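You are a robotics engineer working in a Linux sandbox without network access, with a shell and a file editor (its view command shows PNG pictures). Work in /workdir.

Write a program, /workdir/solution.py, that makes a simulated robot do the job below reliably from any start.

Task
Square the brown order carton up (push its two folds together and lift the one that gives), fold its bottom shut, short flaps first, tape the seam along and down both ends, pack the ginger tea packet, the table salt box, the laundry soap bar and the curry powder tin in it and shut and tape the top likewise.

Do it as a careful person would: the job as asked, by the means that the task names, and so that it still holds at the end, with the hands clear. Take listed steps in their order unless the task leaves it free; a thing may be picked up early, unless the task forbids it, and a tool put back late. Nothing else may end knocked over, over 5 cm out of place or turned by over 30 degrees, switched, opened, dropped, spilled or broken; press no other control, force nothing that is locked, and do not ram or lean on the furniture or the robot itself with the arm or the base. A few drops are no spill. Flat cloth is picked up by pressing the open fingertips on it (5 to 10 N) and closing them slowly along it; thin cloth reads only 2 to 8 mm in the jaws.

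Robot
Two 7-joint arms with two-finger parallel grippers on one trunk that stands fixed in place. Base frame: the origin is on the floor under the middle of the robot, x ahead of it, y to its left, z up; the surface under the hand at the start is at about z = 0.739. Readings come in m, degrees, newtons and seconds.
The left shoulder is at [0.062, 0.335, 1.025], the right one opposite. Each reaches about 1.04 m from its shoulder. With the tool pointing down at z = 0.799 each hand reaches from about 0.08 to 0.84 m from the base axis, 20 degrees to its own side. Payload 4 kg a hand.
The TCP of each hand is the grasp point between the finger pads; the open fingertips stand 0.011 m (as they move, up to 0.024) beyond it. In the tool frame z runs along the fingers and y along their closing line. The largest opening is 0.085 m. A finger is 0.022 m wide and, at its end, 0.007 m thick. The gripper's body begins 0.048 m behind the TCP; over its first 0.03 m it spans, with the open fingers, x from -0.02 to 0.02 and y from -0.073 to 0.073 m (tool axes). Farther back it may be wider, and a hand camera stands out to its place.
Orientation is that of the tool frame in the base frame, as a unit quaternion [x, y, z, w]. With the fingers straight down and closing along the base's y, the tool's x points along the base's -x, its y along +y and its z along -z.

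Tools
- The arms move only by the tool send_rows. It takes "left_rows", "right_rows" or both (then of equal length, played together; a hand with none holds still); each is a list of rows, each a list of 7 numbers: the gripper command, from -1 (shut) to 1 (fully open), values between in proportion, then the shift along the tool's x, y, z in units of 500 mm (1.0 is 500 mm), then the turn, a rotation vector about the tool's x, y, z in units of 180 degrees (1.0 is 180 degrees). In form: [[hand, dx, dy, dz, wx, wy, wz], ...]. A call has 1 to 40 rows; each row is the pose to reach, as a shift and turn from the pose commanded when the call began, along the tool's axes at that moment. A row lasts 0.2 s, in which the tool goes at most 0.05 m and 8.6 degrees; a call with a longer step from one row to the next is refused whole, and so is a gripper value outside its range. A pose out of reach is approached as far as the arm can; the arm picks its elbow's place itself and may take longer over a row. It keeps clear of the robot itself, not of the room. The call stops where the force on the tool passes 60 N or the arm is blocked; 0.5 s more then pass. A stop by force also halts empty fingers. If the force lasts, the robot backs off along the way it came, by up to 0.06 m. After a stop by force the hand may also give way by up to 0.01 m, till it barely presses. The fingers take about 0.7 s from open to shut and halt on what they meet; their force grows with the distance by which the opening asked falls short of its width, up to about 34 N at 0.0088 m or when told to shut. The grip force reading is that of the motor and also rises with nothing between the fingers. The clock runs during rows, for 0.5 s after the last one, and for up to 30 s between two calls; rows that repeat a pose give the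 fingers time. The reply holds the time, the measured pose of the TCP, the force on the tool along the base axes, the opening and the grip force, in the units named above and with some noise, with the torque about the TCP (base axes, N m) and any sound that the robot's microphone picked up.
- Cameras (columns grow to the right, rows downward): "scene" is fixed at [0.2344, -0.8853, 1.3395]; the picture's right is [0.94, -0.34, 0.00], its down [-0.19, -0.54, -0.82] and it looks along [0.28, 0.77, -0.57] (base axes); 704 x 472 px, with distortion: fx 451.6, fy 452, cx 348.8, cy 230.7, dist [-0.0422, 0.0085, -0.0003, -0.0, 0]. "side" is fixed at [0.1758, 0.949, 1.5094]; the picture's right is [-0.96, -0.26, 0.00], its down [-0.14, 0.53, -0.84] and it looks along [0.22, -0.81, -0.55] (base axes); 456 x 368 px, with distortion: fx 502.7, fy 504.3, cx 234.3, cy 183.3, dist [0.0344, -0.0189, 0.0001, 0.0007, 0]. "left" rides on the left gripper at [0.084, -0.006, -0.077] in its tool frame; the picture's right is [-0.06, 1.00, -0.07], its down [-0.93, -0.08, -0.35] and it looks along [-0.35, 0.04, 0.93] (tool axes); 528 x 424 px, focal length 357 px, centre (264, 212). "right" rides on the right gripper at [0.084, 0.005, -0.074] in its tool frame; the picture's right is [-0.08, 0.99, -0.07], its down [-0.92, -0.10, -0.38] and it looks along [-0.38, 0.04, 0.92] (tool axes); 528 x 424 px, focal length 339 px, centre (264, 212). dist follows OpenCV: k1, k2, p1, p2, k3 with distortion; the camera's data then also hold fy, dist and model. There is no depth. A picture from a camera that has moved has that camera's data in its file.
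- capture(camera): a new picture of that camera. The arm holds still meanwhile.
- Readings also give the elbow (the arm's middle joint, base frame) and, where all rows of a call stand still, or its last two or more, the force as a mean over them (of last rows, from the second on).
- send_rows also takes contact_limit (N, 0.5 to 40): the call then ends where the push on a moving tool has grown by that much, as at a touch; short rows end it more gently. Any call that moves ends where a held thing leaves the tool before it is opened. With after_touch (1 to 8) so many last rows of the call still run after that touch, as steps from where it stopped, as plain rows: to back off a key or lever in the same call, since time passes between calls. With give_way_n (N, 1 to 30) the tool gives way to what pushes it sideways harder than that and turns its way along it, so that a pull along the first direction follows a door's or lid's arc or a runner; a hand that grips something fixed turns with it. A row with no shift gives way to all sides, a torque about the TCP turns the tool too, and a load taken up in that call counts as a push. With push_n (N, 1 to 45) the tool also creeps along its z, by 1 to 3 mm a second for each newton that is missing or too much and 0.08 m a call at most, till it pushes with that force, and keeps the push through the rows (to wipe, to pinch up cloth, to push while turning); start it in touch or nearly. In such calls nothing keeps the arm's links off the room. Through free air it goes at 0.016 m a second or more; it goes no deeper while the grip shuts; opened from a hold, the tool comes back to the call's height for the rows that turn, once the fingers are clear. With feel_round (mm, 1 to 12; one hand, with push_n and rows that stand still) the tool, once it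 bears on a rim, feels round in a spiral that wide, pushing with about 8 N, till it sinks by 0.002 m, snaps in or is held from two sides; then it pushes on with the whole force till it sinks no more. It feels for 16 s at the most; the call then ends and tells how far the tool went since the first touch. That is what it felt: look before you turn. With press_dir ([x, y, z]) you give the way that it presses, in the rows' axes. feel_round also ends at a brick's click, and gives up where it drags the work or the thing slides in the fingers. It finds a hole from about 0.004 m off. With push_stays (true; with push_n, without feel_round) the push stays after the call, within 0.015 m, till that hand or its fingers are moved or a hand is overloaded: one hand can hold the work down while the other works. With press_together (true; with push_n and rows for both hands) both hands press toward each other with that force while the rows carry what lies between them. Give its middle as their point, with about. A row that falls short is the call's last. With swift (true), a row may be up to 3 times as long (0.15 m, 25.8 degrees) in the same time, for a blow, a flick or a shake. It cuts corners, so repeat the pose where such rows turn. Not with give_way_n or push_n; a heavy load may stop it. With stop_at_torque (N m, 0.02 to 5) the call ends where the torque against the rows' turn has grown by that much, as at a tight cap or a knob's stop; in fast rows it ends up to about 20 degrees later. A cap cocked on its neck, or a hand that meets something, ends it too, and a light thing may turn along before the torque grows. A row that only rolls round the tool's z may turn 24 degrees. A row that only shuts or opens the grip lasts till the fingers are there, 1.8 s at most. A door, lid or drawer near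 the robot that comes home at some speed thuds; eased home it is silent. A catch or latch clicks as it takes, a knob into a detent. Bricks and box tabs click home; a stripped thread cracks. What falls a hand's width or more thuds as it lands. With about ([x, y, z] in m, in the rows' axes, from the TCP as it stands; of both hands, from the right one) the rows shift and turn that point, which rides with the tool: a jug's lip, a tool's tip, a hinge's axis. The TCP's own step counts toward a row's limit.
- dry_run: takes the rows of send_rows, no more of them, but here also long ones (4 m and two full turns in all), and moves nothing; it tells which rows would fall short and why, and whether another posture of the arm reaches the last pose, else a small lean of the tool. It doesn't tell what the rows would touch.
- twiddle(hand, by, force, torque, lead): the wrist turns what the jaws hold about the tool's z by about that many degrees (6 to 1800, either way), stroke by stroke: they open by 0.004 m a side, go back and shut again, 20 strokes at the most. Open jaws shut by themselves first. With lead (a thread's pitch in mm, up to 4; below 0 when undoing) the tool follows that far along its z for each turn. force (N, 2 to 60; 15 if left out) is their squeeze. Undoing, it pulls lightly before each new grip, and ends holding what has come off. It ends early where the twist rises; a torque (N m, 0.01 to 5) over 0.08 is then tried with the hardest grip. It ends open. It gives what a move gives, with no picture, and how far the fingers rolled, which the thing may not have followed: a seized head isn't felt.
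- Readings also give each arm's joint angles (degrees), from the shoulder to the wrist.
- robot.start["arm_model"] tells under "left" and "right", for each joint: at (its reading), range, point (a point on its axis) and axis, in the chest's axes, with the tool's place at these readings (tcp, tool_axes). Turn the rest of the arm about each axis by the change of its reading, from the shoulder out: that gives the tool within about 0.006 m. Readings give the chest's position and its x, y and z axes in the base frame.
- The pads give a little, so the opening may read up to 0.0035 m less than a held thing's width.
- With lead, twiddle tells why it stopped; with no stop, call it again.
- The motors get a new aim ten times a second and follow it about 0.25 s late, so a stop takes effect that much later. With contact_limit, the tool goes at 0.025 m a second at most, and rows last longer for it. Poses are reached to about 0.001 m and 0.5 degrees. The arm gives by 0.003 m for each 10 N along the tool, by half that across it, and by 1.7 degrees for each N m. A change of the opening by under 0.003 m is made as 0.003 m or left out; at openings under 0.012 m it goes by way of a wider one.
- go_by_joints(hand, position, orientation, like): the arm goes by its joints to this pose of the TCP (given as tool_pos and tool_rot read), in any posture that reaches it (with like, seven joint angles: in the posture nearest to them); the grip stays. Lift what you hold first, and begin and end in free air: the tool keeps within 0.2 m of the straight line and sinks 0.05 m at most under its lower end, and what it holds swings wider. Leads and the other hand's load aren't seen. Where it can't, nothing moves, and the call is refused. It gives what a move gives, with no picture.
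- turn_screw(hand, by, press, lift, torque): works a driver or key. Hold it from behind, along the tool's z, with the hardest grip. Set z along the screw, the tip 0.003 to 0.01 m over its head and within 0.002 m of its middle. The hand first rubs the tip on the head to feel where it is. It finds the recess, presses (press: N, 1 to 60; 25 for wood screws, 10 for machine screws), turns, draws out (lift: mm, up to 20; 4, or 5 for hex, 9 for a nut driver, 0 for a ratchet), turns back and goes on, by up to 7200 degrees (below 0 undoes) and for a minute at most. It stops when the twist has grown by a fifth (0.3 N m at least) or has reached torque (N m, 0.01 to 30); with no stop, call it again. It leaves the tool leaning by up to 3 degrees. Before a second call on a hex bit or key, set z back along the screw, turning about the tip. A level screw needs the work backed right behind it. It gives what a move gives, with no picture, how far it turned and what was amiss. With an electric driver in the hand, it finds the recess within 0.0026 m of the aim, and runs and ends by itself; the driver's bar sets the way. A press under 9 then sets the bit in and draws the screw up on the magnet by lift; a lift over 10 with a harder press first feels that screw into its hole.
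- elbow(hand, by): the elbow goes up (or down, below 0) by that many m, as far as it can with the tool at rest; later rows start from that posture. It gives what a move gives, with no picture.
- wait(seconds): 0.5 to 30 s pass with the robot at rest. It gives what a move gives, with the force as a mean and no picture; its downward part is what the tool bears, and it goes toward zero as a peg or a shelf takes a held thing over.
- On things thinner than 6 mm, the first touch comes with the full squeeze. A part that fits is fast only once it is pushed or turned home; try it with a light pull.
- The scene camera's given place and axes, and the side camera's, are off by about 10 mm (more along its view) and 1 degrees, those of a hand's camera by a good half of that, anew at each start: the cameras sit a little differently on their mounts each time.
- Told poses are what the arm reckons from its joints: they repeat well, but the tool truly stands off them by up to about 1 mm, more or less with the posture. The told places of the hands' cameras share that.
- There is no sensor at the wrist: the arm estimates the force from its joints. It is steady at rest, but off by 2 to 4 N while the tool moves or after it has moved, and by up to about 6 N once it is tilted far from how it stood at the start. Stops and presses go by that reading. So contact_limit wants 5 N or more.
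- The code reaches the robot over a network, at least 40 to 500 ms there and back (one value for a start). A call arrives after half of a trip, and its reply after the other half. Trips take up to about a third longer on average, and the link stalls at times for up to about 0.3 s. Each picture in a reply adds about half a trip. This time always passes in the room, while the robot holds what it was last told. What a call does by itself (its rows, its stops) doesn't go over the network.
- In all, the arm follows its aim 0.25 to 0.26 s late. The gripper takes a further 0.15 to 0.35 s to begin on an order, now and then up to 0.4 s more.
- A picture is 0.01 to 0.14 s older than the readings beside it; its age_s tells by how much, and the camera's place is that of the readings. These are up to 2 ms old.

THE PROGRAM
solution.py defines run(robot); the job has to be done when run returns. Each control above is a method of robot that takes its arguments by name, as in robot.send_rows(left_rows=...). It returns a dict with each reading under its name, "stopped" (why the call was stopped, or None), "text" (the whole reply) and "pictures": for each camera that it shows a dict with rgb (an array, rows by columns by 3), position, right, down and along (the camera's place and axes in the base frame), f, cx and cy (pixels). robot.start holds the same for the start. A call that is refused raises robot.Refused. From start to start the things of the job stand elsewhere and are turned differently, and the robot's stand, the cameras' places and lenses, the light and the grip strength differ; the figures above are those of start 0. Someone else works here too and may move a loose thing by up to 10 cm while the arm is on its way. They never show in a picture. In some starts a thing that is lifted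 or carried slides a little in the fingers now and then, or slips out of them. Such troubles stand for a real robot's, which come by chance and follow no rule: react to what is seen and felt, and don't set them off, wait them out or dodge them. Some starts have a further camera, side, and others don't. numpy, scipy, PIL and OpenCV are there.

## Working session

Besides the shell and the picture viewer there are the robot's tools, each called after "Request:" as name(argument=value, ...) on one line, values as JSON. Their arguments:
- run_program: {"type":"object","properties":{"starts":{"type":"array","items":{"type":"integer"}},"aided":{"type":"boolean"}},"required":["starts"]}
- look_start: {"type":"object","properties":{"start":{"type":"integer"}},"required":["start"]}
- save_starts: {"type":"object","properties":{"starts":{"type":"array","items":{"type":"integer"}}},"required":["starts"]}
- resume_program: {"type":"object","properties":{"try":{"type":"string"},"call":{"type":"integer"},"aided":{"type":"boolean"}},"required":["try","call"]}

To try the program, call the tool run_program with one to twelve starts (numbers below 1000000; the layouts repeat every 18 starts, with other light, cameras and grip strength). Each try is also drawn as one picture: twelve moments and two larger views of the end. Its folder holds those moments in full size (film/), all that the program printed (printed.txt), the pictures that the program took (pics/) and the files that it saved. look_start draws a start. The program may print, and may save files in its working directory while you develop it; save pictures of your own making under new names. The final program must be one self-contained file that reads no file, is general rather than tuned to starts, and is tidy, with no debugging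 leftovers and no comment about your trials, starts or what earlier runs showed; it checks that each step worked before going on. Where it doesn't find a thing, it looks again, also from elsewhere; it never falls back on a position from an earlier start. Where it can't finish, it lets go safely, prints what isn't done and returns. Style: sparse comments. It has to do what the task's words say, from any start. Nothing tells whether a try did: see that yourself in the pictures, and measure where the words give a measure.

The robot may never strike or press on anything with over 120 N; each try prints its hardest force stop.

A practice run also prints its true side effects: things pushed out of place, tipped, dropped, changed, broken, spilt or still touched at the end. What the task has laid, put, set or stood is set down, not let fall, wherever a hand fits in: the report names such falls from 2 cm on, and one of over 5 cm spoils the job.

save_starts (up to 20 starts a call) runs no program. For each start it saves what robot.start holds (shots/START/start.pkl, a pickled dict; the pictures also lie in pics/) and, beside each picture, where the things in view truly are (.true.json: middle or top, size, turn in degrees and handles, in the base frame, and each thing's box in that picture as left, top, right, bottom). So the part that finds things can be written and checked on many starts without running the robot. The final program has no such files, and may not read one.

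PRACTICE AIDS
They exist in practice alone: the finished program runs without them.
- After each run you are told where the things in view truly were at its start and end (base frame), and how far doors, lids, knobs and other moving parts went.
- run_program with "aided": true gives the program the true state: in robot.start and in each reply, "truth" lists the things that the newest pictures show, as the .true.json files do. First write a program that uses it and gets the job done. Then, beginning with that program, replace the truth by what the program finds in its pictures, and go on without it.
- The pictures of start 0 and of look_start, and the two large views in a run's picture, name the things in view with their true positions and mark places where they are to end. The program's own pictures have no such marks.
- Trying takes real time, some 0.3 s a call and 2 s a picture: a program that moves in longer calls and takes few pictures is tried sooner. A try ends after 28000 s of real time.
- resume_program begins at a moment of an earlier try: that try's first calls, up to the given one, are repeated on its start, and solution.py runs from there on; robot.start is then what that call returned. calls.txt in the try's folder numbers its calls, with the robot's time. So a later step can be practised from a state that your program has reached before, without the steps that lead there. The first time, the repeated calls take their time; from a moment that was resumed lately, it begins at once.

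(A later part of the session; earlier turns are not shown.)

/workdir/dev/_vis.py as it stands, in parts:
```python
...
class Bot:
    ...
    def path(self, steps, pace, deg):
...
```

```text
truly, parts that move: brown order carton back wall turns from 90 (shut) to 0 (open) degrees: 178 at the start, 47.8 to 178 on the way, 89.8 at the end; brown order carton back top flap turns from 90 (shut) to 0 (open) degrees: 0 at the start, -80.1 to 90.3 on the way, 90.2 at the end; brown order carton right wall turns from 90 (shut) to 0 (open) degrees: 2 at the start, 2 to 132.2 on the way, 90.2 at the end; brown order carton right top flap turns from 90 (shut) to 0 (open) degrees: -0 at the start, -0.4 to 95.4 on the way, 90 at the end; brown order carton back bottom flap turns from 90 (shut) to 0 (open) degrees: 0 at the start, 0 to 90.3 on the way, 90 at the end; brown order carton left wall turns from 90 (shut) to 0 (open) degrees: 2 at the start, 2 to 132.2 on the way, 90.2 at the end; brown order carton front top flap turns from 90 (shut) to 0 (open) degrees: 0 at the start, -78.4 to 90.7 on the way, 90.3 at the end; brown order carton right bottom flap turns from 90 (shut) to 0 (open) degrees: -0 at the start, -0.1 to 94.5 on the way, 89.7 at the end
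Setback: the fingers missed the curry powder tin
The carton is packed and sealed.

start 3019: the program ran to its end; ended at 1386 s after 602 calls; force stops 0; side effects: none; picture: runs/083_start3019/film.png
truly, at the start (base frame, m): brown order carton middle [0.483, -0.032, 0.75], turned -66.0 degrees; ginger tea packet middle [0.506, 0.148, 0.766], turned -99.0 degrees; brown order carton inside top [0.442, -0.05, 0.827], turned -66.0 degrees; table salt box middle [0.392, 0.275, 0.768], turned -169.0 degrees; laundry soap bar middle [0.379, 0.134, 0.765], turned 85.0 degrees; curry powder tin middle [0.585, 0.317, 0.769], turned 80.0 degrees; brown order carton back bottom flap middle [0.462, -0.205, 0.759], turned to 0.0 degrees (shut 90.0, open 0.0); brown order carton front bottom flap middle [0.402, -0.067, 0.75], turned to 0.0 degrees (shut 90.0, open 0.0); brown order carton back wall middle [0.543, -0.169, 0.759], turned to 178.0 degrees (shut 90.0, open 0.0); brown order carton left bottom flap middle [0.393, -0.038, 0.757], turned to 0.0 degrees (shut 90.0, open 0.0); brown order carton right bottom flap middle [0.478, -0.231, 0.753], turned to -0.0 degrees (shut 90.0, open 0.0); brown order carton left wall middle [0.471, -0.004, 0.757], turned to 2.0 degrees (shut 90.0, open 0.0); brown order carton right wall middle [0.556, -0.196, 0.753], turned to 2.0 degrees (shut 90.0, open 0.0); brown order carton back top flap middle [0.625, -0.133, 0.759], turned to 0.0 degrees (shut 90.0, open 0.0); brown order carton front top flap middle [0.564, 0.004, 0.75], turned to 0.0 degrees (shut 90.0, open 0.0); brown order carton left top flap middle [0.548, 0.03, 0.757], turned to 0.0 degrees (shut 90.0, open 0.0)
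truly, at the end (base frame, m): brown order carton middle [0.45, 0.069, 0.801], turned 19.0 degrees; ginger tea packet middle [0.442, -0.017, 0.773], turned -70.0 degrees; brown order carton inside top [0.475, -0.004, 0.756], turned 19.0 degrees; table salt box middle [0.44, -0.019, 0.811], turned 109.0 degrees; laundry soap bar middle [0.512, 0.007, 0.772], turned 110.0 degrees; curry powder tin middle [0.513, 0.009, 0.81], turned 89.0 degrees; brown order carton front top flap middle [0.462, 0.033, 0.851], turned to 90.3 degrees (shut 90.0, open 0.0); brown order carton back top flap middle [0.49, -0.04, 0.851], turned to 90.3 degrees (shut 90.0, open 0.0); brown order carton right top flap middle [0.541, 0.019, 0.848], turned to 90.0 degrees (shut 90.0, open 0.0); brown order carton left top flap middle [0.411, -0.026, 0.848], turned to 90.0 degrees (shut 90.0, open 0.0); brown order carton back wall middle [0.502, -0.076, 0.801], turned to 90.7 degrees (shut 90.0, open 0.0); brown order carton right wall middle [0.577, 0.032, 0.801], turned to 89.3 degrees (shut 90.0, open 0.0); brown order carton left wall middle [0.375, -0.039, 0.801], turned to 89.3 degrees (shut 90.0, open 0.0); brown order carton back bottom flap middle [0.49, -0.04, 0.75], turned to 90.0 degrees (shut 90.0, open 0.0); brown order carton front bottom flap middle [0.462, 0.033, 0.75], turned to 90.0 degrees (shut 90.0, open 0.0); brown order carton right bottom flap middle [0.541, 0.019, 0.754], turned to 89.7 degrees (shut 90.0, open 0.0)
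truly, parts that move: brown order carton back bottom flap turns from 90 (shut) to 0 (open) degrees: 0 at the start, 0 to 90.3 on the way, 90 at the end; brown order carton front bottom flap turns from 90 (shut) to 0 (open) degrees: 0 at the start, 0 to 90.6 on the way, 90 at the end; brown order carton back wall turns from 90 (shut) to 0 (open) degrees: 178 at the start, 47 to 178 on the way, 90.7 at the end; brown order carton left bottom flap turns from 90 (shut) to 0 (open) degrees: 0 at the start, -0.3 to 93.8 on the way, 89.7 at the end; brown order carton right bottom flap turns from 90 (shut) to 0 (open) degrees: -0 at the start, -0.2 to 95.5 on the way, 89.7 at the end; brown order carton left wall turns from 90 (shut) to 0 (open) degrees: 2 at the start, 2 to 133 on the way, 89.3 at the end; brown order carton right wall turns from 90 (shut) to 0 (open) degrees: 2 at the start, 2 to 133 on the way, 89.3 at the end; brown order carton back top flap turns from 90 (shut) to 0 (open) degrees: 0 at the start, -81.1 to 90.3 on the way, 90.3 at the end
The carton is packed and sealed.

start 3020: the program ran to its end; ended at 1240 s after 527 calls; force stops 0; side effects: none; picture: runs/083_start3020/film.png
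truly, at the start (base frame, m): brown order carton middle [0.524, -0.171, 0.737], turned -125.0 degrees; ginger tea packet middle [0.353, 0.266, 0.753], turned -102.0 degrees; brown order carton inside top [0.488, -0.146, 0.814], turned -125.0 degrees; table salt box middle [0.385, 0.049, 0.755], turned -117.0 degrees; laundry soap bar middle [0.555, 0.195, 0.752], turned -160.0 degrees; curry powder tin middle [0.498, 0.088, 0.756], turned 49.0 degrees; brown order carton back wall middle [0.438, -0.294, 0.746], turned to 178.0 degrees (shut 90.0, open 0.0); brown order carton back top flap middle [0.51, -0.345, 0.746], turned to 0.0 degrees (shut 90.0, open 0.0); brown order carton right wall middle [0.42, -0.319, 0.739], turned to 2.0 degrees (shut 90.0, open 0.0); brown order carton back bottom flap middle [0.365, -0.243, 0.746], turned to 0.0 degrees (shut 90.0, open 0.0); brown order carton right top flap middle [0.49, -0.367, 0.739], turned to -0.0 degrees (shut 90.0, open 0.0); brown order carton left bottom flap middle [0.472, -0.098, 0.743], turned to 0.0 degrees (shut 90.0, open 0.0); brown order carton right bottom flap middle [0.351, -0.27, 0.739], turned to -0.0 degrees (shut 90.0, open 0.0); brown order carton left wall middle [0.541, -0.147, 0.743], turned to 2.0 degrees (shut 90.0, open 0.0); brown order carton front top flap middle [0.597, -0.222, 0.737], turned to 0.0 degrees (shut 90.0, open 0.0); brown order carton left top flap middle [0.611, -0.196, 0.743], turned to 0.0 degrees (shut 90.0, open 0.0)
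truly, at the end (base frame, m): brown order carton middle [0.48, -0.059, 0.787], turned 13.0 degrees; ginger tea packet middle [0.465, -0.145, 0.76], turned -77.0 degrees; brown order carton inside top [0.498, -0.134, 0.743], turned 13.0 degrees; table salt box middle [0.464, -0.144, 0.798], turned 104.0 degrees; laundry soap bar middle [0.537, -0.127, 0.759], turned 104.0 degrees; curry powder tin middle [0.538, -0.126, 0.797], turned -27.0 degrees; brown order carton front top flap middle [0.489, -0.097, 0.838], turned to 90.3 degrees (shut 90.0, open 0.0); brown order carton back top flap middle [0.512, -0.171, 0.838], turned to 90.2 degrees (shut 90.0, open 0.0); brown order carton left top flap middle [0.433, -0.148, 0.834], turned to 90.0 degrees (shut 90.0, open 0.0); brown order carton right top flap middle [0.567, -0.119, 0.834], turned to 90.0 degrees (shut 90.0, open 0.0); brown order carton back wall middle [0.52, -0.208, 0.787], turned to 91.8 degrees (shut 90.0, open 0.0); brown order carton left wall middle [0.396, -0.159, 0.787], turned to 88.2 degrees (shut 90.0, open 0.0); brown order carton right wall middle [0.604, -0.109, 0.787], turned to 88.2 degrees (shut 90.0, open 0.0); brown order carton left bottom flap middle [0.433, -0.148, 0.741], turned to 89.7 degrees (shut 90.0, open 0.0); brown order carton back bottom flap middle [0.512, -0.171, 0.737], turned to 90.0 degrees (shut 90.0, open 0.0); red tape gun middle [0.607, -0.578, 0.764], turned 48.0 degrees
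truly, parts that move: brown order carton back wall turns from 90 (shut) to 0 (open) degrees: 178 at the start, 46.5 to 178 on the way, 91.8 at the end; brown order carton back top flap turns from 90 (shut) to 0 (open) degrees: 0 at the start, -80.2 to 90.3 on the way, 90.2 at the end; brown order carton right wall turns from 90 (shut) to 0 (open) degrees: 2 at the start, 2 to 133.5 on the way, 88.2 at the end; brown order carton back bottom flap turns from 90 (shut) to 0 (open) degrees: 0 at the start, -2.2 to 90.3 on the way, 90 at the end; brown order carton right top flap turns from 90 (shut) to 0 (open) degrees: -0 at the start, -1.9 to 95.2 on the way, 90 at the end; brown order carton left bottom flap turns from 90 (shut) to 0 (open) degrees: 0 at the start, 0 to 94.5 on the way, 89.7 at the end; brown order carton right bottom flap turns from 90 (shut) to 0 (open) degrees: -0 at the start, -0.2 to 97.9 on the way, 89.7 at the end; brown order carton left wall turns from 90 (shut) to 0 (open) degrees: 2 at the start, 2 to 133.5 on the way, 88.2 at the end
Setback: the fingers missed the curry powder tin
The carton is packed and sealed.

start 3021: the program ran to its end; ended at 1200 s after 563 calls; force stops 0; side effects: none; picture: runs/083_start3021/film.png
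truly, at the start (base frame, m): brown order carton middle [0.342, -0.182, 0.741], turned -86.0 degrees; ginger tea packet middle [0.374, 0.031, 0.757], turned -156.0 degrees; brown order carton inside top [0.298, -0.185, 0.817], turned -86.0 degrees; table salt box middle [0.616, 0.056, 0.759], turned -158.0 degrees; laundry soap bar middle [0.609, -0.103, 0.756], turned 138.0 degrees; curry powder tin middle [0.531, 0.152, 0.76], turned 163.0 degrees; brown order carton back top flap middle [0.441, -0.326, 0.75], turned to 0.0 degrees (shut 90.0, open 0.0); brown order carton right top flap middle [0.439, -0.356, 0.743], turned to -0.0 degrees (shut 90.0, open 0.0); brown order carton front top flap middle [0.431, -0.176, 0.741], turned to 0.0 degrees (shut 90.0, open 0.0); carton leaflet middle [0.774, -0.296, 0.872], turned -107.0 degrees; brown order carton back wall middle [0.353, -0.332, 0.75], turned to 178.0 degrees (shut 90.0, open 0.0); brown order carton left top flap middle [0.425, -0.146, 0.747], turned to 0.0 degrees (shut 90.0, open 0.0); brown order carton right wall middle [0.355, -0.362, 0.743], turned to 2.0 degrees (shut 90.0, open 0.0); brown order carton left wall middle [0.34, -0.152, 0.747], turned to 2.0 degrees (shut 90.0, open 0.0); brown order carton back bottom flap middle [0.264, -0.338, 0.75], turned to 0.0 degrees (shut 90.0, open 0.0); brown order carton right bottom flap middle [0.27, -0.368, 0.743], turned to -0.0 degrees (shut 90.0, open 0.0)
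truly, at the end (base frame, m): brown order carton middle [0.485, -0.072, 0.791], turned 11.0 degrees; ginger tea packet middle [0.467, -0.155, 0.764], turned 104.0 degrees; brown order carton inside top [0.501, -0.147, 0.747], turned 11.0 degrees; table salt box middle [0.466, -0.155, 0.802], turned -79.0 degrees; laundry soap bar middle [0.541, -0.142, 0.763], turned 102.0 degrees; curry powder tin middle [0.541, -0.141, 0.801], turned 166.0 degrees; brown order carton front top flap middle [0.493, -0.109, 0.842], turned to 90.3 degrees (shut 90.0, open 0.0); brown order carton back top flap middle [0.514, -0.184, 0.842], turned to 90.3 degrees (shut 90.0, open 0.0); brown order carton left top flap middle [0.436, -0.159, 0.838], turned to 90.0 degrees (shut 90.0, open 0.0); brown order carton right top flap middle [0.571, -0.134, 0.838], turned to 90.0 degrees (shut 90.0, open 0.0); brown order carton back wall middle [0.522, -0.221, 0.791], turned to 92.3 degrees (shut 90.0, open 0.0); brown order carton left wall middle [0.399, -0.168, 0.791], turned to 87.7 degrees (shut 90.0, open 0.0); brown order carton right wall middle [0.608, -0.125, 0.791], turned to 87.7 degrees (shut 90.0, open 0.0); brown order carton front bottom flap middle [0.493, -0.109, 0.741], turned to 90.0 degrees (shut 90.0, open 0.0); brown order carton left bottom flap middle [0.436, -0.159, 0.744], turned to 89.7 degrees (shut 90.0, open 0.0); brown order carton back bottom flap middle [0.514, -0.184, 0.741], turned to 90.0 degrees (shut 90.0, open 0.0)
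truly, parts that move: brown order carton back top flap turns from 90 (shut) to 0 (open) degrees: 0 at the start, -80 to 90.3 on the way, 90.3 at the end; brown order carton right top flap turns from 90 (shut) to 0 (open) degrees: -0 at the start, -1.6 to 95.2 on the way, 90 at the end; brown order carton front top flap turns from 90 (shut) to 0 (open) degrees: 0 at the start, -78.7 to 90.5 on the way, 90.3 at the end; brown order carton back wall turns from 90 (shut) to 0 (open) degrees: 178 at the start, 46.8 to 178 on the way, 92.3 at the end; brown order carton left top flap turns from 90 (shut) to 0 (open) degrees: 0 at the start, -1.7 to 97.1 on the way, 90 at the end; brown order carton right wall turns from 90 (shut) to 0 (open) degrees: 2 at the start, 2 to 133.2 on the way, 87.7 at the end; brown order carton left wall turns from 90 (shut) to 0 (open) degrees: 2 at the start, 2 to 133.2 on the way, 87.7 at the end; brown order carton back bottom flap turns from 90 (shut) to 0 (open) degrees: 0 at the start, 0 to 90.3 on the way, 90 at the end
The carton is packed and sealed.

start 3022: the program ran to its end; ended at 1394 s after 551 calls; force stops 0; side effects: none; picture: runs/083_start3022/film.png
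truly, at the start (base frame, m): brown order carton middle [0.631, -0.185, 0.733], turned -130.0 degrees; ginger tea packet middle [0.683, 0.081, 0.749], turned 164.0 degrees; brown order carton inside top [0.597, -0.156, 0.809], turned -130.0 degrees; table salt box middle [0.388, -0.147, 0.751], turned -46.0 degrees; laundry soap bar middle [0.422, 0.041, 0.748], turned -45.0 degrees; curry powder tin middle [0.763, -0.014, 0.752], turned 151.0 degrees; brown order carton back bottom flap middle [0.467, -0.243, 0.742], turned to 0.0 degrees (shut 90.0, open 0.0); brown order carton right bottom flap middle [0.451, -0.269, 0.735], turned to -0.0 degrees (shut 90.0, open 0.0); brown order carton back wall middle [0.535, -0.3, 0.742], turned to 178.0 degrees (shut 90.0, open 0.0); brown order carton right wall middle [0.516, -0.323, 0.735], turned to 2.0 degrees (shut 90.0, open 0.0); brown order carton back top flap middle [0.603, -0.357, 0.742], turned to 0.0 degrees (shut 90.0, open 0.0); brown order carton right top flap middle [0.581, -0.377, 0.735], turned to -0.0 degrees (shut 90.0, open 0.0); brown order carton front bottom flap middle [0.563, -0.128, 0.733], turned to 0.0 degrees (shut 90.0, open 0.0); brown order carton left bottom flap middle [0.585, -0.107, 0.739], turned to 0.0 degrees (shut 90.0, open 0.0); brown order carton left wall middle [0.65, -0.161, 0.739], turned to 2.0 degrees (shut 90.0, open 0.0); brown order carton front top flap middle [0.699, -0.241, 0.733], turned to 0.0 degrees (shut 90.0, open 0.0)
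truly, at the end (base frame, m): brown order carton middle [0.477, -0.067, 0.783], turned 14.0 degrees; ginger tea packet middle [0.461, -0.151, 0.756], turned 104.0 degrees; brown order carton inside top [0.496, -0.141, 0.739], turned 14.0 degrees; table salt box middle [0.46, -0.151, 0.794], turned -76.0 degrees; laundry soap bar middle [0.533, -0.132, 0.755], turned -76.0 degrees; curry powder tin middle [0.536, -0.134, 0.793], turned -125.0 degrees; brown order carton back top flap middle [0.508, -0.178, 0.834], turned to 90.2 degrees (shut 90.0, open 0.0); brown order carton front top flap middle [0.487, -0.104, 0.834], turned to 90.3 degrees (shut 90.0, open 0.0); brown order carton left top flap middle [0.43, -0.157, 0.83], turned to 90.0 degrees (shut 90.0, open 0.0); brown order carton right top flap middle [0.564, -0.124, 0.83], turned to 90.0 degrees (shut 90.0, open 0.0); brown order carton back wall middle [0.517, -0.215, 0.783], turned to 90.9 degrees (shut 90.0, open 0.0); brown order carton left wall middle [0.394, -0.167, 0.783], turned to 89.1 degrees (shut 90.0, open 0.0); brown order carton right wall middle [0.601, -0.115, 0.783], turned to 89.1 degrees (shut 90.0, open 0.0); brown order carton left bottom flap middle [0.43, -0.157, 0.736], turned to 89.7 degrees (shut 90.0, open 0.0); brown order carton back bottom flap middle [0.508, -0.178, 0.733], turned to 90.0 degrees (shut 90.0, open 0.0); brown order carton front bottom flap middle [0.487, -0.104, 0.733], turned to 90.0 degrees (shut 90.0, open 0.0)
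truly, parts that move: brown order carton back bottom flap turns from 90 (shut) to 0 (open) degrees: 0 at the start, 0 to 90.3 on the way, 90 at the end; brown order carton right bottom flap turns from 90 (shut) to 0 (open) degrees: -0 at the start, -0 to 96.9 on the way, 89.7 at the end; brown order carton back wall turns from 90 (shut) to 0 (open) degrees: 178 at the start, 48 to 178 on the way, 90.9 at the end; brown order carton right wall turns from 90 (shut) to 0 (open) degrees: 2 at the start, 2 to 132 on the way, 89.1 at the end; brown order carton back top flap turns from 90 (shut) to 0 (open) degrees: 0 at the start, -79.5 to 90.3 on the way, 90.2 at the end; brown order carton right top flap turns from 90 (shut) to 0 (open) degrees: -0 at the start, -1.5 to 94.3 on the way, 90 at the end; brown order carton front bottom flap turns from 90 (shut) to 0 (open) degrees: 0 at the start, 0 to 90.5 on the way, 90 at the end; brown order carton left bottom flap turns from 90 (shut) to 0 (open) degrees: 0 at the start, -0.1 to 93.4 on the way, 89.7 at the end
The carton is packed and sealed.

start 3023: the program ran to its end; ended at 1141 s after 507 calls; force stops 0; side effects: none; picture: runs/083_start3023/film.png
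truly, at the start (base frame, m): brown order carton middle [0.515, 0.007, 0.746], turned -71.0 degrees; ginger tea packet middle [0.343, 0.229, 0.762], turned 49.0 degrees; brown order carton inside top [0.473, -0.008, 0.822], turned -71.0 degrees; table salt box middle [0.285, 0.405, 0.764], turned -116.0 degrees; laundry soap bar middle [0.591, 0.37, 0.761], turned 117.0 degrees; curry powder tin middle [0.476, 0.312, 0.765], turned -131.0 degrees; brown order carton left bottom flap middle [0.425, 0.007, 0.752], turned to 0.0 degrees (shut 90.0, open 0.0); brown order carton front bottom flap middle [0.431, -0.023, 0.746], turned to 0.0 degrees (shut 90.0, open 0.0); brown order carton left wall middle [0.505, 0.035, 0.752], turned to 2.0 degrees (shut 90.0, open 0.0); brown order carton back bottom flap middle [0.48, -0.164, 0.755], turned to 0.0 degrees (shut 90.0, open 0.0); brown order carton right bottom flap middle [0.494, -0.191, 0.748], turned to -0.0 degrees (shut 90.0, open 0.0); brown order carton back wall middle [0.564, -0.135, 0.755], turned to 178.0 degrees (shut 90.0, open 0.0); brown order carton left top flap middle [0.585, 0.063, 0.752], turned to 0.0 degrees (shut 90.0, open 0.0); brown order carton right wall middle [0.574, -0.164, 0.748], turned to 2.0 degrees (shut 90.0, open 0.0); brown order carton front top flap middle [0.599, 0.036, 0.746], turned to 0.0 degrees (shut 90.0, open 0.0); brown order carton back top flap middle [0.648, -0.106, 0.755], turned to 0.0 degrees (shut 90.0, open 0.0)
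truly, at the end (base frame, m): brown order carton middle [0.425, 0.083, 0.796], turned 25.0 degrees; ginger tea packet middle [0.493, 0.028, 0.769], turned -65.0 degrees; brown order carton inside top [0.458, 0.013, 0.752], turned 25.0 degrees; table salt box middle [0.494, 0.03, 0.807], turned -65.0 degrees; laundry soap bar middle [0.424, -0.003, 0.768], turned 115.0 degrees; curry powder tin middle [0.424, -0.003, 0.806], turned 163.0 degrees; brown order carton front top flap middle [0.441, 0.048, 0.847], turned to 90.3 degrees (shut 90.0, open 0.0); brown order carton back top flap middle [0.475, -0.021, 0.847], turned to 90.2 degrees (shut 90.0, open 0.0); brown order carton left top flap middle [0.396, -0.015, 0.843], turned to 90.0 degrees (shut 90.0, open 0.0); brown order carton right top flap middle [0.52, 0.042, 0.843], turned to 90.0 degrees (shut 90.0, open 0.0); brown order carton back wall middle [0.491, -0.056, 0.796], turned to 90.3 degrees (shut 90.0, open 0.0); brown order carton left wall middle [0.361, -0.032, 0.796], turned to 89.7 degrees (shut 90.0, open 0.0); brown order carton right wall middle [0.555, 0.058, 0.796], turned to 89.7 degrees (shut 90.0, open 0.0); brown order carton back bottom flap middle [0.475, -0.021, 0.746], turned to 90.0 degrees (shut 90.0, open 0.0); brown order carton left bottom flap middle [0.396, -0.015, 0.749], turned to 89.7 degrees (shut 90.0, open 0.0); brown order carton front bottom flap middle [0.441, 0.048, 0.746], turned to 90.0 degrees (shut 90.0, open 0.0)
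truly, parts that move: brown order carton left bottom flap turns from 90 (shut) to 0 (open) degrees: 0 at the start, -0.5 to 94.2 on the way, 89.7 at the end; brown order carton front bottom flap turns from 90 (shut) to 0 (open) degrees: 0 at the start, 0 to 90.6 on the way, 90 at the end; brown order carton left wall turns from 90 (shut) to 0 (open) degrees: 2 at the start, 2 to 134.4 on the way, 89.7 at the end; brown order carton back bottom flap turns from 90 (shut) to 0 (open) degrees: 0 at the start, 0 to 90.3 on the way, 90 at the end; brown order carton right bottom flap turns from 90 (shut) to 0 (open) degrees: -0 at the start, -0.2 to 94.4 on the way, 89.7 at the end; brown order carton back wall turns from 90 (shut) to 0 (open) degrees: 178 at the start, 45.6 to 178 on the way, 90.3 at the end; brown order carton left top flap turns from 90 (shut) to 0 (open) degrees: 0 at the start, -1.3 to 99.7 on the way, 90 at the end; brown order carton right wall turns from 90 (shut) to 0 (open) degrees: 2 at the start, 2 to 134.4 on the way, 89.7 at the end
The carton is packed and sealed.

start 3024: the program ran to its end; ended at 1205 s after 538 calls; force stops 0; side effects: none; picture: runs/083_start3024/film.png
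truly, at the start (base frame, m): brown order carton middle [0.46, -0.254, 0.74], turned -91.0 degrees; ginger tea packet middle [0.32, 0.086, 0.757], turned -19.0 degrees; brown order carton inside top [0.416, -0.253, 0.817], turned -91.0 degrees; table salt box middle [0.578, 0.218, 0.759], turned 7.0 degrees; laundry soap bar middle [0.47, -0.008, 0.756], turned -162.0 degrees; curry powder tin middle [0.416, 0.238, 0.76], turned 12.0 degrees; brown order carton back top flap middle [0.545, -0.407, 0.75], turned to 0.0 degrees (shut 90.0, open 0.0); brown order carton back wall middle [0.456, -0.404, 0.75], turned to 178.0 degrees (shut 90.0, open 0.0); brown order carton right wall middle [0.456, -0.435, 0.743], turned to 2.0 degrees (shut 90.0, open 0.0); red tape gun middle [0.467, -0.606, 0.768], turned 53.0 degrees; brown order carton front top flap middle [0.549, -0.257, 0.74], turned to 0.0 degrees (shut 90.0, open 0.0); brown order carton back bottom flap middle [0.367, -0.402, 0.75], turned to 0.0 degrees (shut 90.0, open 0.0); brown order carton right bottom flap middle [0.371, -0.432, 0.743], turned to -0.0 degrees (shut 90.0, open 0.0); brown order carton left top flap middle [0.546, -0.226, 0.747], turned to 0.0 degrees (shut 90.0, open 0.0); brown order carton left wall middle [0.461, -0.224, 0.747], turned to 2.0 degrees (shut 90.0, open 0.0); carton leaflet middle [0.779, -0.226, 0.871], turned -85.0 degrees
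truly, at the end (base frame, m): brown order carton middle [0.473, -0.068, 0.791], turned 15.0 degrees; ginger tea packet middle [0.456, -0.15, 0.804], turned -75.0 degrees; brown order carton inside top [0.493, -0.142, 0.746], turned 15.0 degrees; table salt box middle [0.457, -0.154, 0.766], turned -75.0 degrees; laundry soap bar middle [0.531, -0.134, 0.763], turned 105.0 degrees; curry powder tin middle [0.531, -0.132, 0.801], turned 17.0 degrees; brown order carton front top flap middle [0.483, -0.105, 0.842], turned to 90.3 degrees (shut 90.0, open 0.0); brown order carton back top flap middle [0.503, -0.179, 0.842], turned to 90.2 degrees (shut 90.0, open 0.0); brown order carton left top flap middle [0.427, -0.16, 0.838], turned to 90.0 degrees (shut 90.0, open 0.0); brown order carton right top flap middle [0.559, -0.124, 0.838], turned to 90.0 degrees (shut 90.0, open 0.0); brown order carton back wall middle [0.513, -0.216, 0.791], turned to 90.3 degrees (shut 90.0, open 0.0); brown order carton left wall middle [0.39, -0.17, 0.791], turned to 89.7 degrees (shut 90.0, open 0.0); brown order carton right wall middle [0.596, -0.114, 0.791], turned to 89.7 degrees (shut 90.0, open 0.0); brown order carton left bottom flap middle [0.427, -0.16, 0.744], turned to 89.7 degrees (shut 90.0, open 0.0); brown order carton back bottom flap middle [0.503, -0.179, 0.74], turned to 90.0 degrees (shut 90.0, open 0.0); brown order carton front bottom flap middle [0.483, -0.105, 0.74], turned to 90.0 degrees (shut 90.0, open 0.0)
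truly, parts that move: brown order carton back top flap turns from 90 (shut) to 0 (open) degrees: 0 at the start, -79.6 to 90.3 on the way, 90.2 at the end; brown order carton back wall turns from 90 (shut) to 0 (open) degrees: 178 at the start, 46.4 to 178 on the way, 90.3 at the end; brown order carton right wall turns from 90 (shut) to 0 (open) degrees: 2 at the start, 2 to 133.6 on the way, 89.7 at the end; brown order carton front top flap turns from 90 (shut) to 0 (open) degrees: 0 at the start, -78.5 to 90.6 on the way, 90.3 at the end; brown order carton back bottom flap turns from 90 (shut) to 0 (open) degrees: 0 at the start, 0 to 90.3 on the way, 90 at the end; brown order carton right bottom flap turns from 90 (shut) to 0 (open) degrees: -0 at the start, -0.1 to 95.2 on the way, 89.7 at the end; brown order carton left top flap turns from 90 (shut) to 0 (open) degrees: 0 at the start, -1.1 to 95.3 on the way, 90 at the end; brown order carton left wall turns from 90 (shut) to 0 (open) degrees: 2 at the start, 2 to 133.6 on the way, 89.7 at the end
The carton is packed and sealed.

start 3025: the program ran to its end; ended at 1220 s after 543 calls; force stops 0; side effects: none; picture: runs/083_start3025/film.png
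truly, at the start (base frame, m): brown order carton middle [0.392, -0.12, 0.741], turned -107.0 degrees; ginger tea packet middle [0.412, 0.117, 0.757], turned 32.0 degrees; brown order carton inside top [0.35, -0.107, 0.818], turned -107.0 degrees; table salt box middle [0.573, 0.209, 0.759], turned 16.0 degrees; laundry soap bar middle [0.558, 0.103, 0.756], turned -152.0 degrees; curry powder tin middle [0.43, 0.287, 0.76], turned 84.0 degrees; brown order carton back top flap middle [0.434, -0.289, 0.75], turned to 0.0 degrees (shut 90.0, open 0.0); brown order carton front top flap middle [0.477, -0.145, 0.741], turned to 0.0 degrees (shut 90.0, open 0.0); brown order carton left top flap middle [0.482, -0.115, 0.747], turned to 0.0 degrees (shut 90.0, open 0.0); carton leaflet middle [0.731, -0.244, 0.872], turned -85.0 degrees; brown order carton back wall middle [0.349, -0.263, 0.75], turned to 178.0 degrees (shut 90.0, open 0.0); brown order carton left wall middle [0.401, -0.091, 0.747], turned to 2.0 degrees (shut 90.0, open 0.0); brown order carton back bottom flap middle [0.264, -0.237, 0.75], turned to 0.0 degrees (shut 90.0, open 0.0); brown order carton left bottom flap middle [0.32, -0.066, 0.747], turned to 0.0 degrees (shut 90.0, open 0.0); brown order carton front bottom flap middle [0.307, -0.094, 0.741], turned to 0.0 degrees (shut 90.0, open 0.0); red tape gun middle [0.365, -0.593, 0.768], turned 34.0 degrees
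truly, at the end (base frame, m): brown order carton middle [0.405, -0.067, 0.791], turned 24.0 degrees; ginger tea packet middle [0.402, -0.152, 0.764], turned -66.0 degrees; brown order carton inside top [0.437, -0.137, 0.747], turned 24.0 degrees; table salt box middle [0.399, -0.154, 0.802], turned -65.0 degrees; laundry soap bar middle [0.471, -0.123, 0.763], turned 114.0 degrees; curry powder tin middle [0.473, -0.122, 0.801], turned -2.0 degrees; brown order carton front top flap middle [0.421, -0.102, 0.842], turned to 90.3 degrees (shut 90.0, open 0.0); brown order carton back top flap middle [0.452, -0.173, 0.842], turned to 90.3 degrees (shut 90.0, open 0.0); brown order carton left top flap middle [0.374, -0.166, 0.838], turned to 90.0 degrees (shut 90.0, open 0.0); brown order carton right top flap middle [0.499, -0.109, 0.838], turned to 90.0 degrees (shut 90.0, open 0.0); brown order carton back wall middle [0.468, -0.207, 0.791], turned to 89.8 degrees (shut 90.0, open 0.0); brown order carton left wall middle [0.339, -0.181, 0.791], turned to 90.2 degrees (shut 90.0, open 0.0); brown order carton right wall middle [0.534, -0.093, 0.791], turned to 90.2 degrees (shut 90.0, open 0.0); brown order carton front bottom flap middle [0.421, -0.102, 0.741], turned to 90.0 degrees (shut 90.0, open 0.0); brown order carton back bottom flap middle [0.452, -0.173, 0.741], turned to 90.0 degrees (shut 90.0, open 0.0); brown order carton left bottom flap middle [0.374, -0.166, 0.745], turned to 89.7 degrees (shut 90.0, open 0.0)
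truly, parts that move: brown order carton back top flap turns from 90 (shut) to 0 (open) degrees: 0 at the start, -80 to 90.3 on the way, 90.3 at the end; brown order carton front top flap turns from 90 (shut) to 0 (open) degrees: 0 at the start, -78.2 to 90.6 on the way, 90.3 at the end; brown order carton left top flap turns from 90 (shut) to 0 (open) degrees: 0 at the start, -3.7 to 95.2 on the way, 90 at the end; brown order carton back wall turns from 90 (shut) to 0 (open) degrees: 178 at the start, 45.8 to 178 on the way, 89.8 at the end; brown order carton left wall turns from 90 (shut) to 0 (open) degrees: 2 at the start, 2 to 134.2 on the way, 90.2 at the end; brown order carton back bottom flap turns from 90 (shut) to 0 (open) degrees: 0 at the start, 0 to 90.3 on the way, 90 at the end; brown order carton left bottom flap turns from 90 (shut) to 0 (open) degrees: 0 at the start, 0 to 94.2 on the way, 89.7 at the end; brown order carton front bottom flap turns from 90 (shut) to 0 (open) degrees: 0 at the start, -1 to 90.6 on the way, 90 at the end
The carton is packed and sealed.
```

```bash
cd /workdir; ls runs/083_start3016 runs/083_start3016/film; ls runs/083_start3016/pics | tail -6; head -c 600 runs/083_start3016/calls.txt; for d in runs/083_*; do echo $d; cat $d/printed.txt | cut -c1-200; done
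```

```text
runs/083_start3016:
calls.txt
film
film.png
pics
printed.txt
solution.py

runs/083_start3016/film:
00_0s.png
01_38s.png
02_84s.png
03_125s.png
04_181s.png
05_260s.png
06_411s.png
07_568s.png
08_747s.png
09_889s.png
10_1042s.png
11_1206s.png
541_right.json
541_right.png
544_left.json
544_left.png
545_right.json
545_right.png
1 6.1 s send_rows
2 12.3 s send_rows
3 12.4 s capture
4 12.8 s capture
5 17.7 s send_rows
6 19.8 s send_rows
7 25.6 s send_rows
8 26.6 s send_rows
9 28.3 s send_rows
10 30.6 s send_rows
11 30.8 s capture
12 33.1 s send_rows
13 33.3 s capture
14 38.0 s send_rows
15 38.2 s capture
16 40.5 s send_rows
17 42.4 s elbow
18 42.5 s capture
19 46.6 s send_rows
20 47.5 s send_rows
21 51.0 s send_rows
22 51.2 s capture
23 53.7 s send_rows
24 55.6 s elbow
25 55.8 s capture
26 61.1 s send_rows
27 61.3 s capture
28 64.0 s send_rows
29 65.4 s elbow
30 65.6 s capture
31 69.8 s send_rows
32 70.0 s capture
33 7runs/083_start3016
The carton is packed and sealed.
runs/083_start3017
The carton is packed and sealed.
runs/083_start3018
Setback: the fingers missed the curry powder tin
The carton is packed and sealed.
runs/083_start3019
The carton is packed and sealed.
runs/083_start3020
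Setback: the fingers missed the curry powder tin
The carton is packed and sealed.
runs/083_start3021
The carton is packed and sealed.
runs/083_start3022
The carton is packed and sealed.
runs/083_start3023
The carton is packed and sealed.
runs/083_start3024
The carton is packed and sealed.
runs/083_start3025
The carton is packed and sealed.
```

View /workdir/runs/083_start3018/film.png

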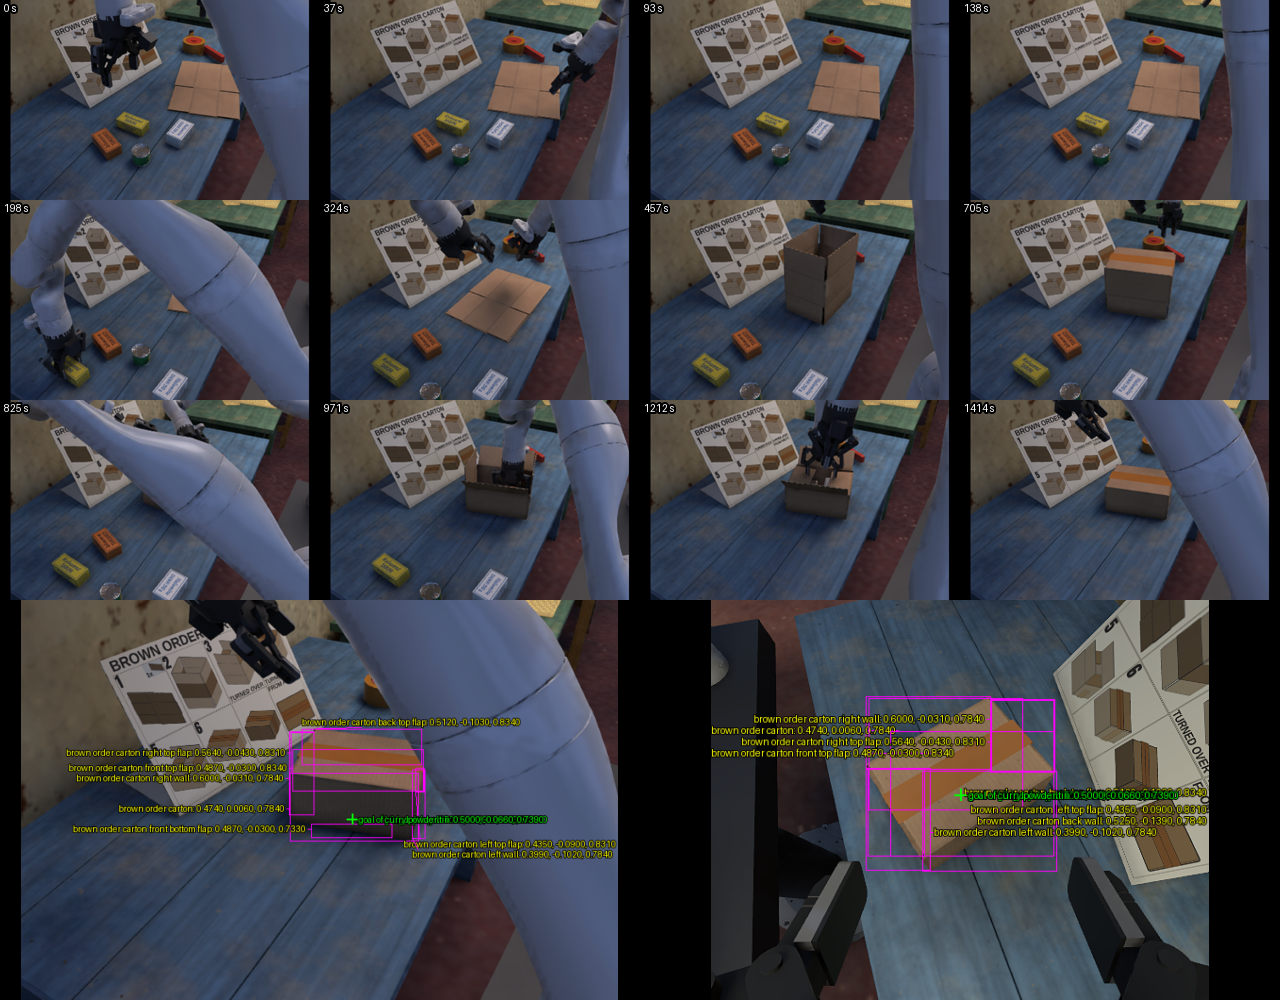

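```bash
cd /workdir && ls runs/083_start3016/pics | sed 's/.*_//' | sort | uniq -c; cat runs/083_start3016/pics/545_right.json | cut -c1-600; echo; ls runs/083_start3016/pics | grep png | tr '\n' ' ' | cut -c1-2500; tail -30 runs/083_start3016/calls.txt | tr '\n' ';'
```

```text
     45 left.json
     45 left.png
     49 right.json
     49 right.png
      1 scene.json
      1 scene.png
      1 side.json
      1 side.png
{"position": [0.4315, -0.3146, 1.181], "right": [0.9272, -0.3745, 0.0029], "down": [-0.3464, -0.8603, -0.3743], "along": [0.1427, 0.346, -0.9274], "f": 297.1, "cx": 264.0, "cy": 212.0, "age_s": 0.093}

000_left.png 000_right.png 000_scene.png 000_side.png 005_left.png 006_right.png 016_left.png 018_left.png 021_left.png 024_left.png 029_right.png 033_right.png 036_right.png 039_right.png 042_left.png 043_right.png 045_right.png 049_right.png 051_right.png 055_right.png 059_left.png 063_left.png 067_left.png 069_left.png 074_left.png 075_right.png 078_left.png 083_right.png 098_left.png 100_left.png 111_left.png 113_left.png 124_left.png 127_left.png 140_left.png 141_right.png 151_left.png 152_right.png 155_left.png 156_right.png 178_left.png 179_right.png 207_left.png 208_right.png 221_left.png 222_right.png 244_right.png 248_right.png 252_right.png 255_right.png 257_right.png 260_right.png 263_right.png 301_left.png 302_right.png 304_right.png 307_left.png 308_right.png 333_left.png 334_right.png 363_left.png 364_right.png 375_left.png 376_right.png 385_left.png 386_right.png 388_left.png 392_right.png 404_left.png 405_right.png 407_left.png 411_left.png 422_left.png 423_right.png 425_left.png 428_left.png 439_left.png 440_right.png 442_left.png 445_left.png 457_left.png 458_right.png 461_left.png 462_right.png 487_right.png 489_right.png 492_right.png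 495_right.png 498_right.png 500_right.png 502_right.png 538_left.png 539_right.png 541_right.png 544_left.png 545_right.png 
459 1136.9 s send_rows;460 1139.7 s send_rows;461 1142.4 s send_rows;462 1145.1 s send_rows;463 1147.8 s send_rows;464 1150.3 s send_rows;465 1151.9 s send_rows;466 1153.8 s send_rows;467 1155.6 s send_rows;468 1157.9 s send_rows;469 1159.9 s send_rows;470 1161.4 s send_rows;471 1164.8 s send_rows;472 1166.9 s send_rows;473 1171.0 s send_rows;474 1172.1 s send_rows;475 1176.4 s send_rows;476 1178.0 s send_rows;477 1180.1 s send_rows;478 1189.5 s send_rows;479 1194.4 s send_rows;480 1196.1 s send_rows;481 1196.2 s capture;482 1196.6 s capture;483 1200.0 s send_rows;484 1200.2 s capture;485 1202.0 s send_rows;486 1204.9 s send_rows;487 1205.1 s capture;488 1205.4 s capture;
```

```bash
cd /workdir && cat > dev/tapes.py <<'E'
import sys,glob,os,cv2,numpy as np
rows=[]
for d in sorted(glob.glob(f'runs/{sys.argv[1]}_*')):
    ps=sorted(glob.glob(d+'/pics/*_left.png')+glob.glob(d+'/pics/*_right.png'))
    n=[int(os.path.basename(p).split('_')[0]) for p in ps]
    ks=[i+1 for i in range(3,len(ps)-1) if n[i+1]-n[i]>28 and all('right' in p for p in ps[i-3:i+1])]
    k=ks[0]
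    pick=[ps[k+3],ps[k+4],ps[k+5],ps[k+6],ps[-2],ps[-1]]
    ims=[]
    for p in pick:
        im=cv2.imread(p); h,w=im.shape[:2]
        im=cv2.resize(im[h//2-150:h//2+130,w//2-140:w//2+140],(250,250))
        im=np.clip(im*(120/max(im.mean(),1)),0,255).astype(np.uint8)
        cv2.putText(im,d[-4:]+' '+os.path.basename(p)[:-4],(3,14),0,0.45,(0,255,255),1)
        ims.append(im)
    rows.append(np.hstack(ims))
cv2.imwrite('dev/tapes_a.png',np.vstack(rows[:5]))
if rows[5:]: cv2.imwrite('dev/tapes_b.png',np.vstack(rows[5:]))
E
python3 dev/tapes.py 083
```

```text
(no output)
```

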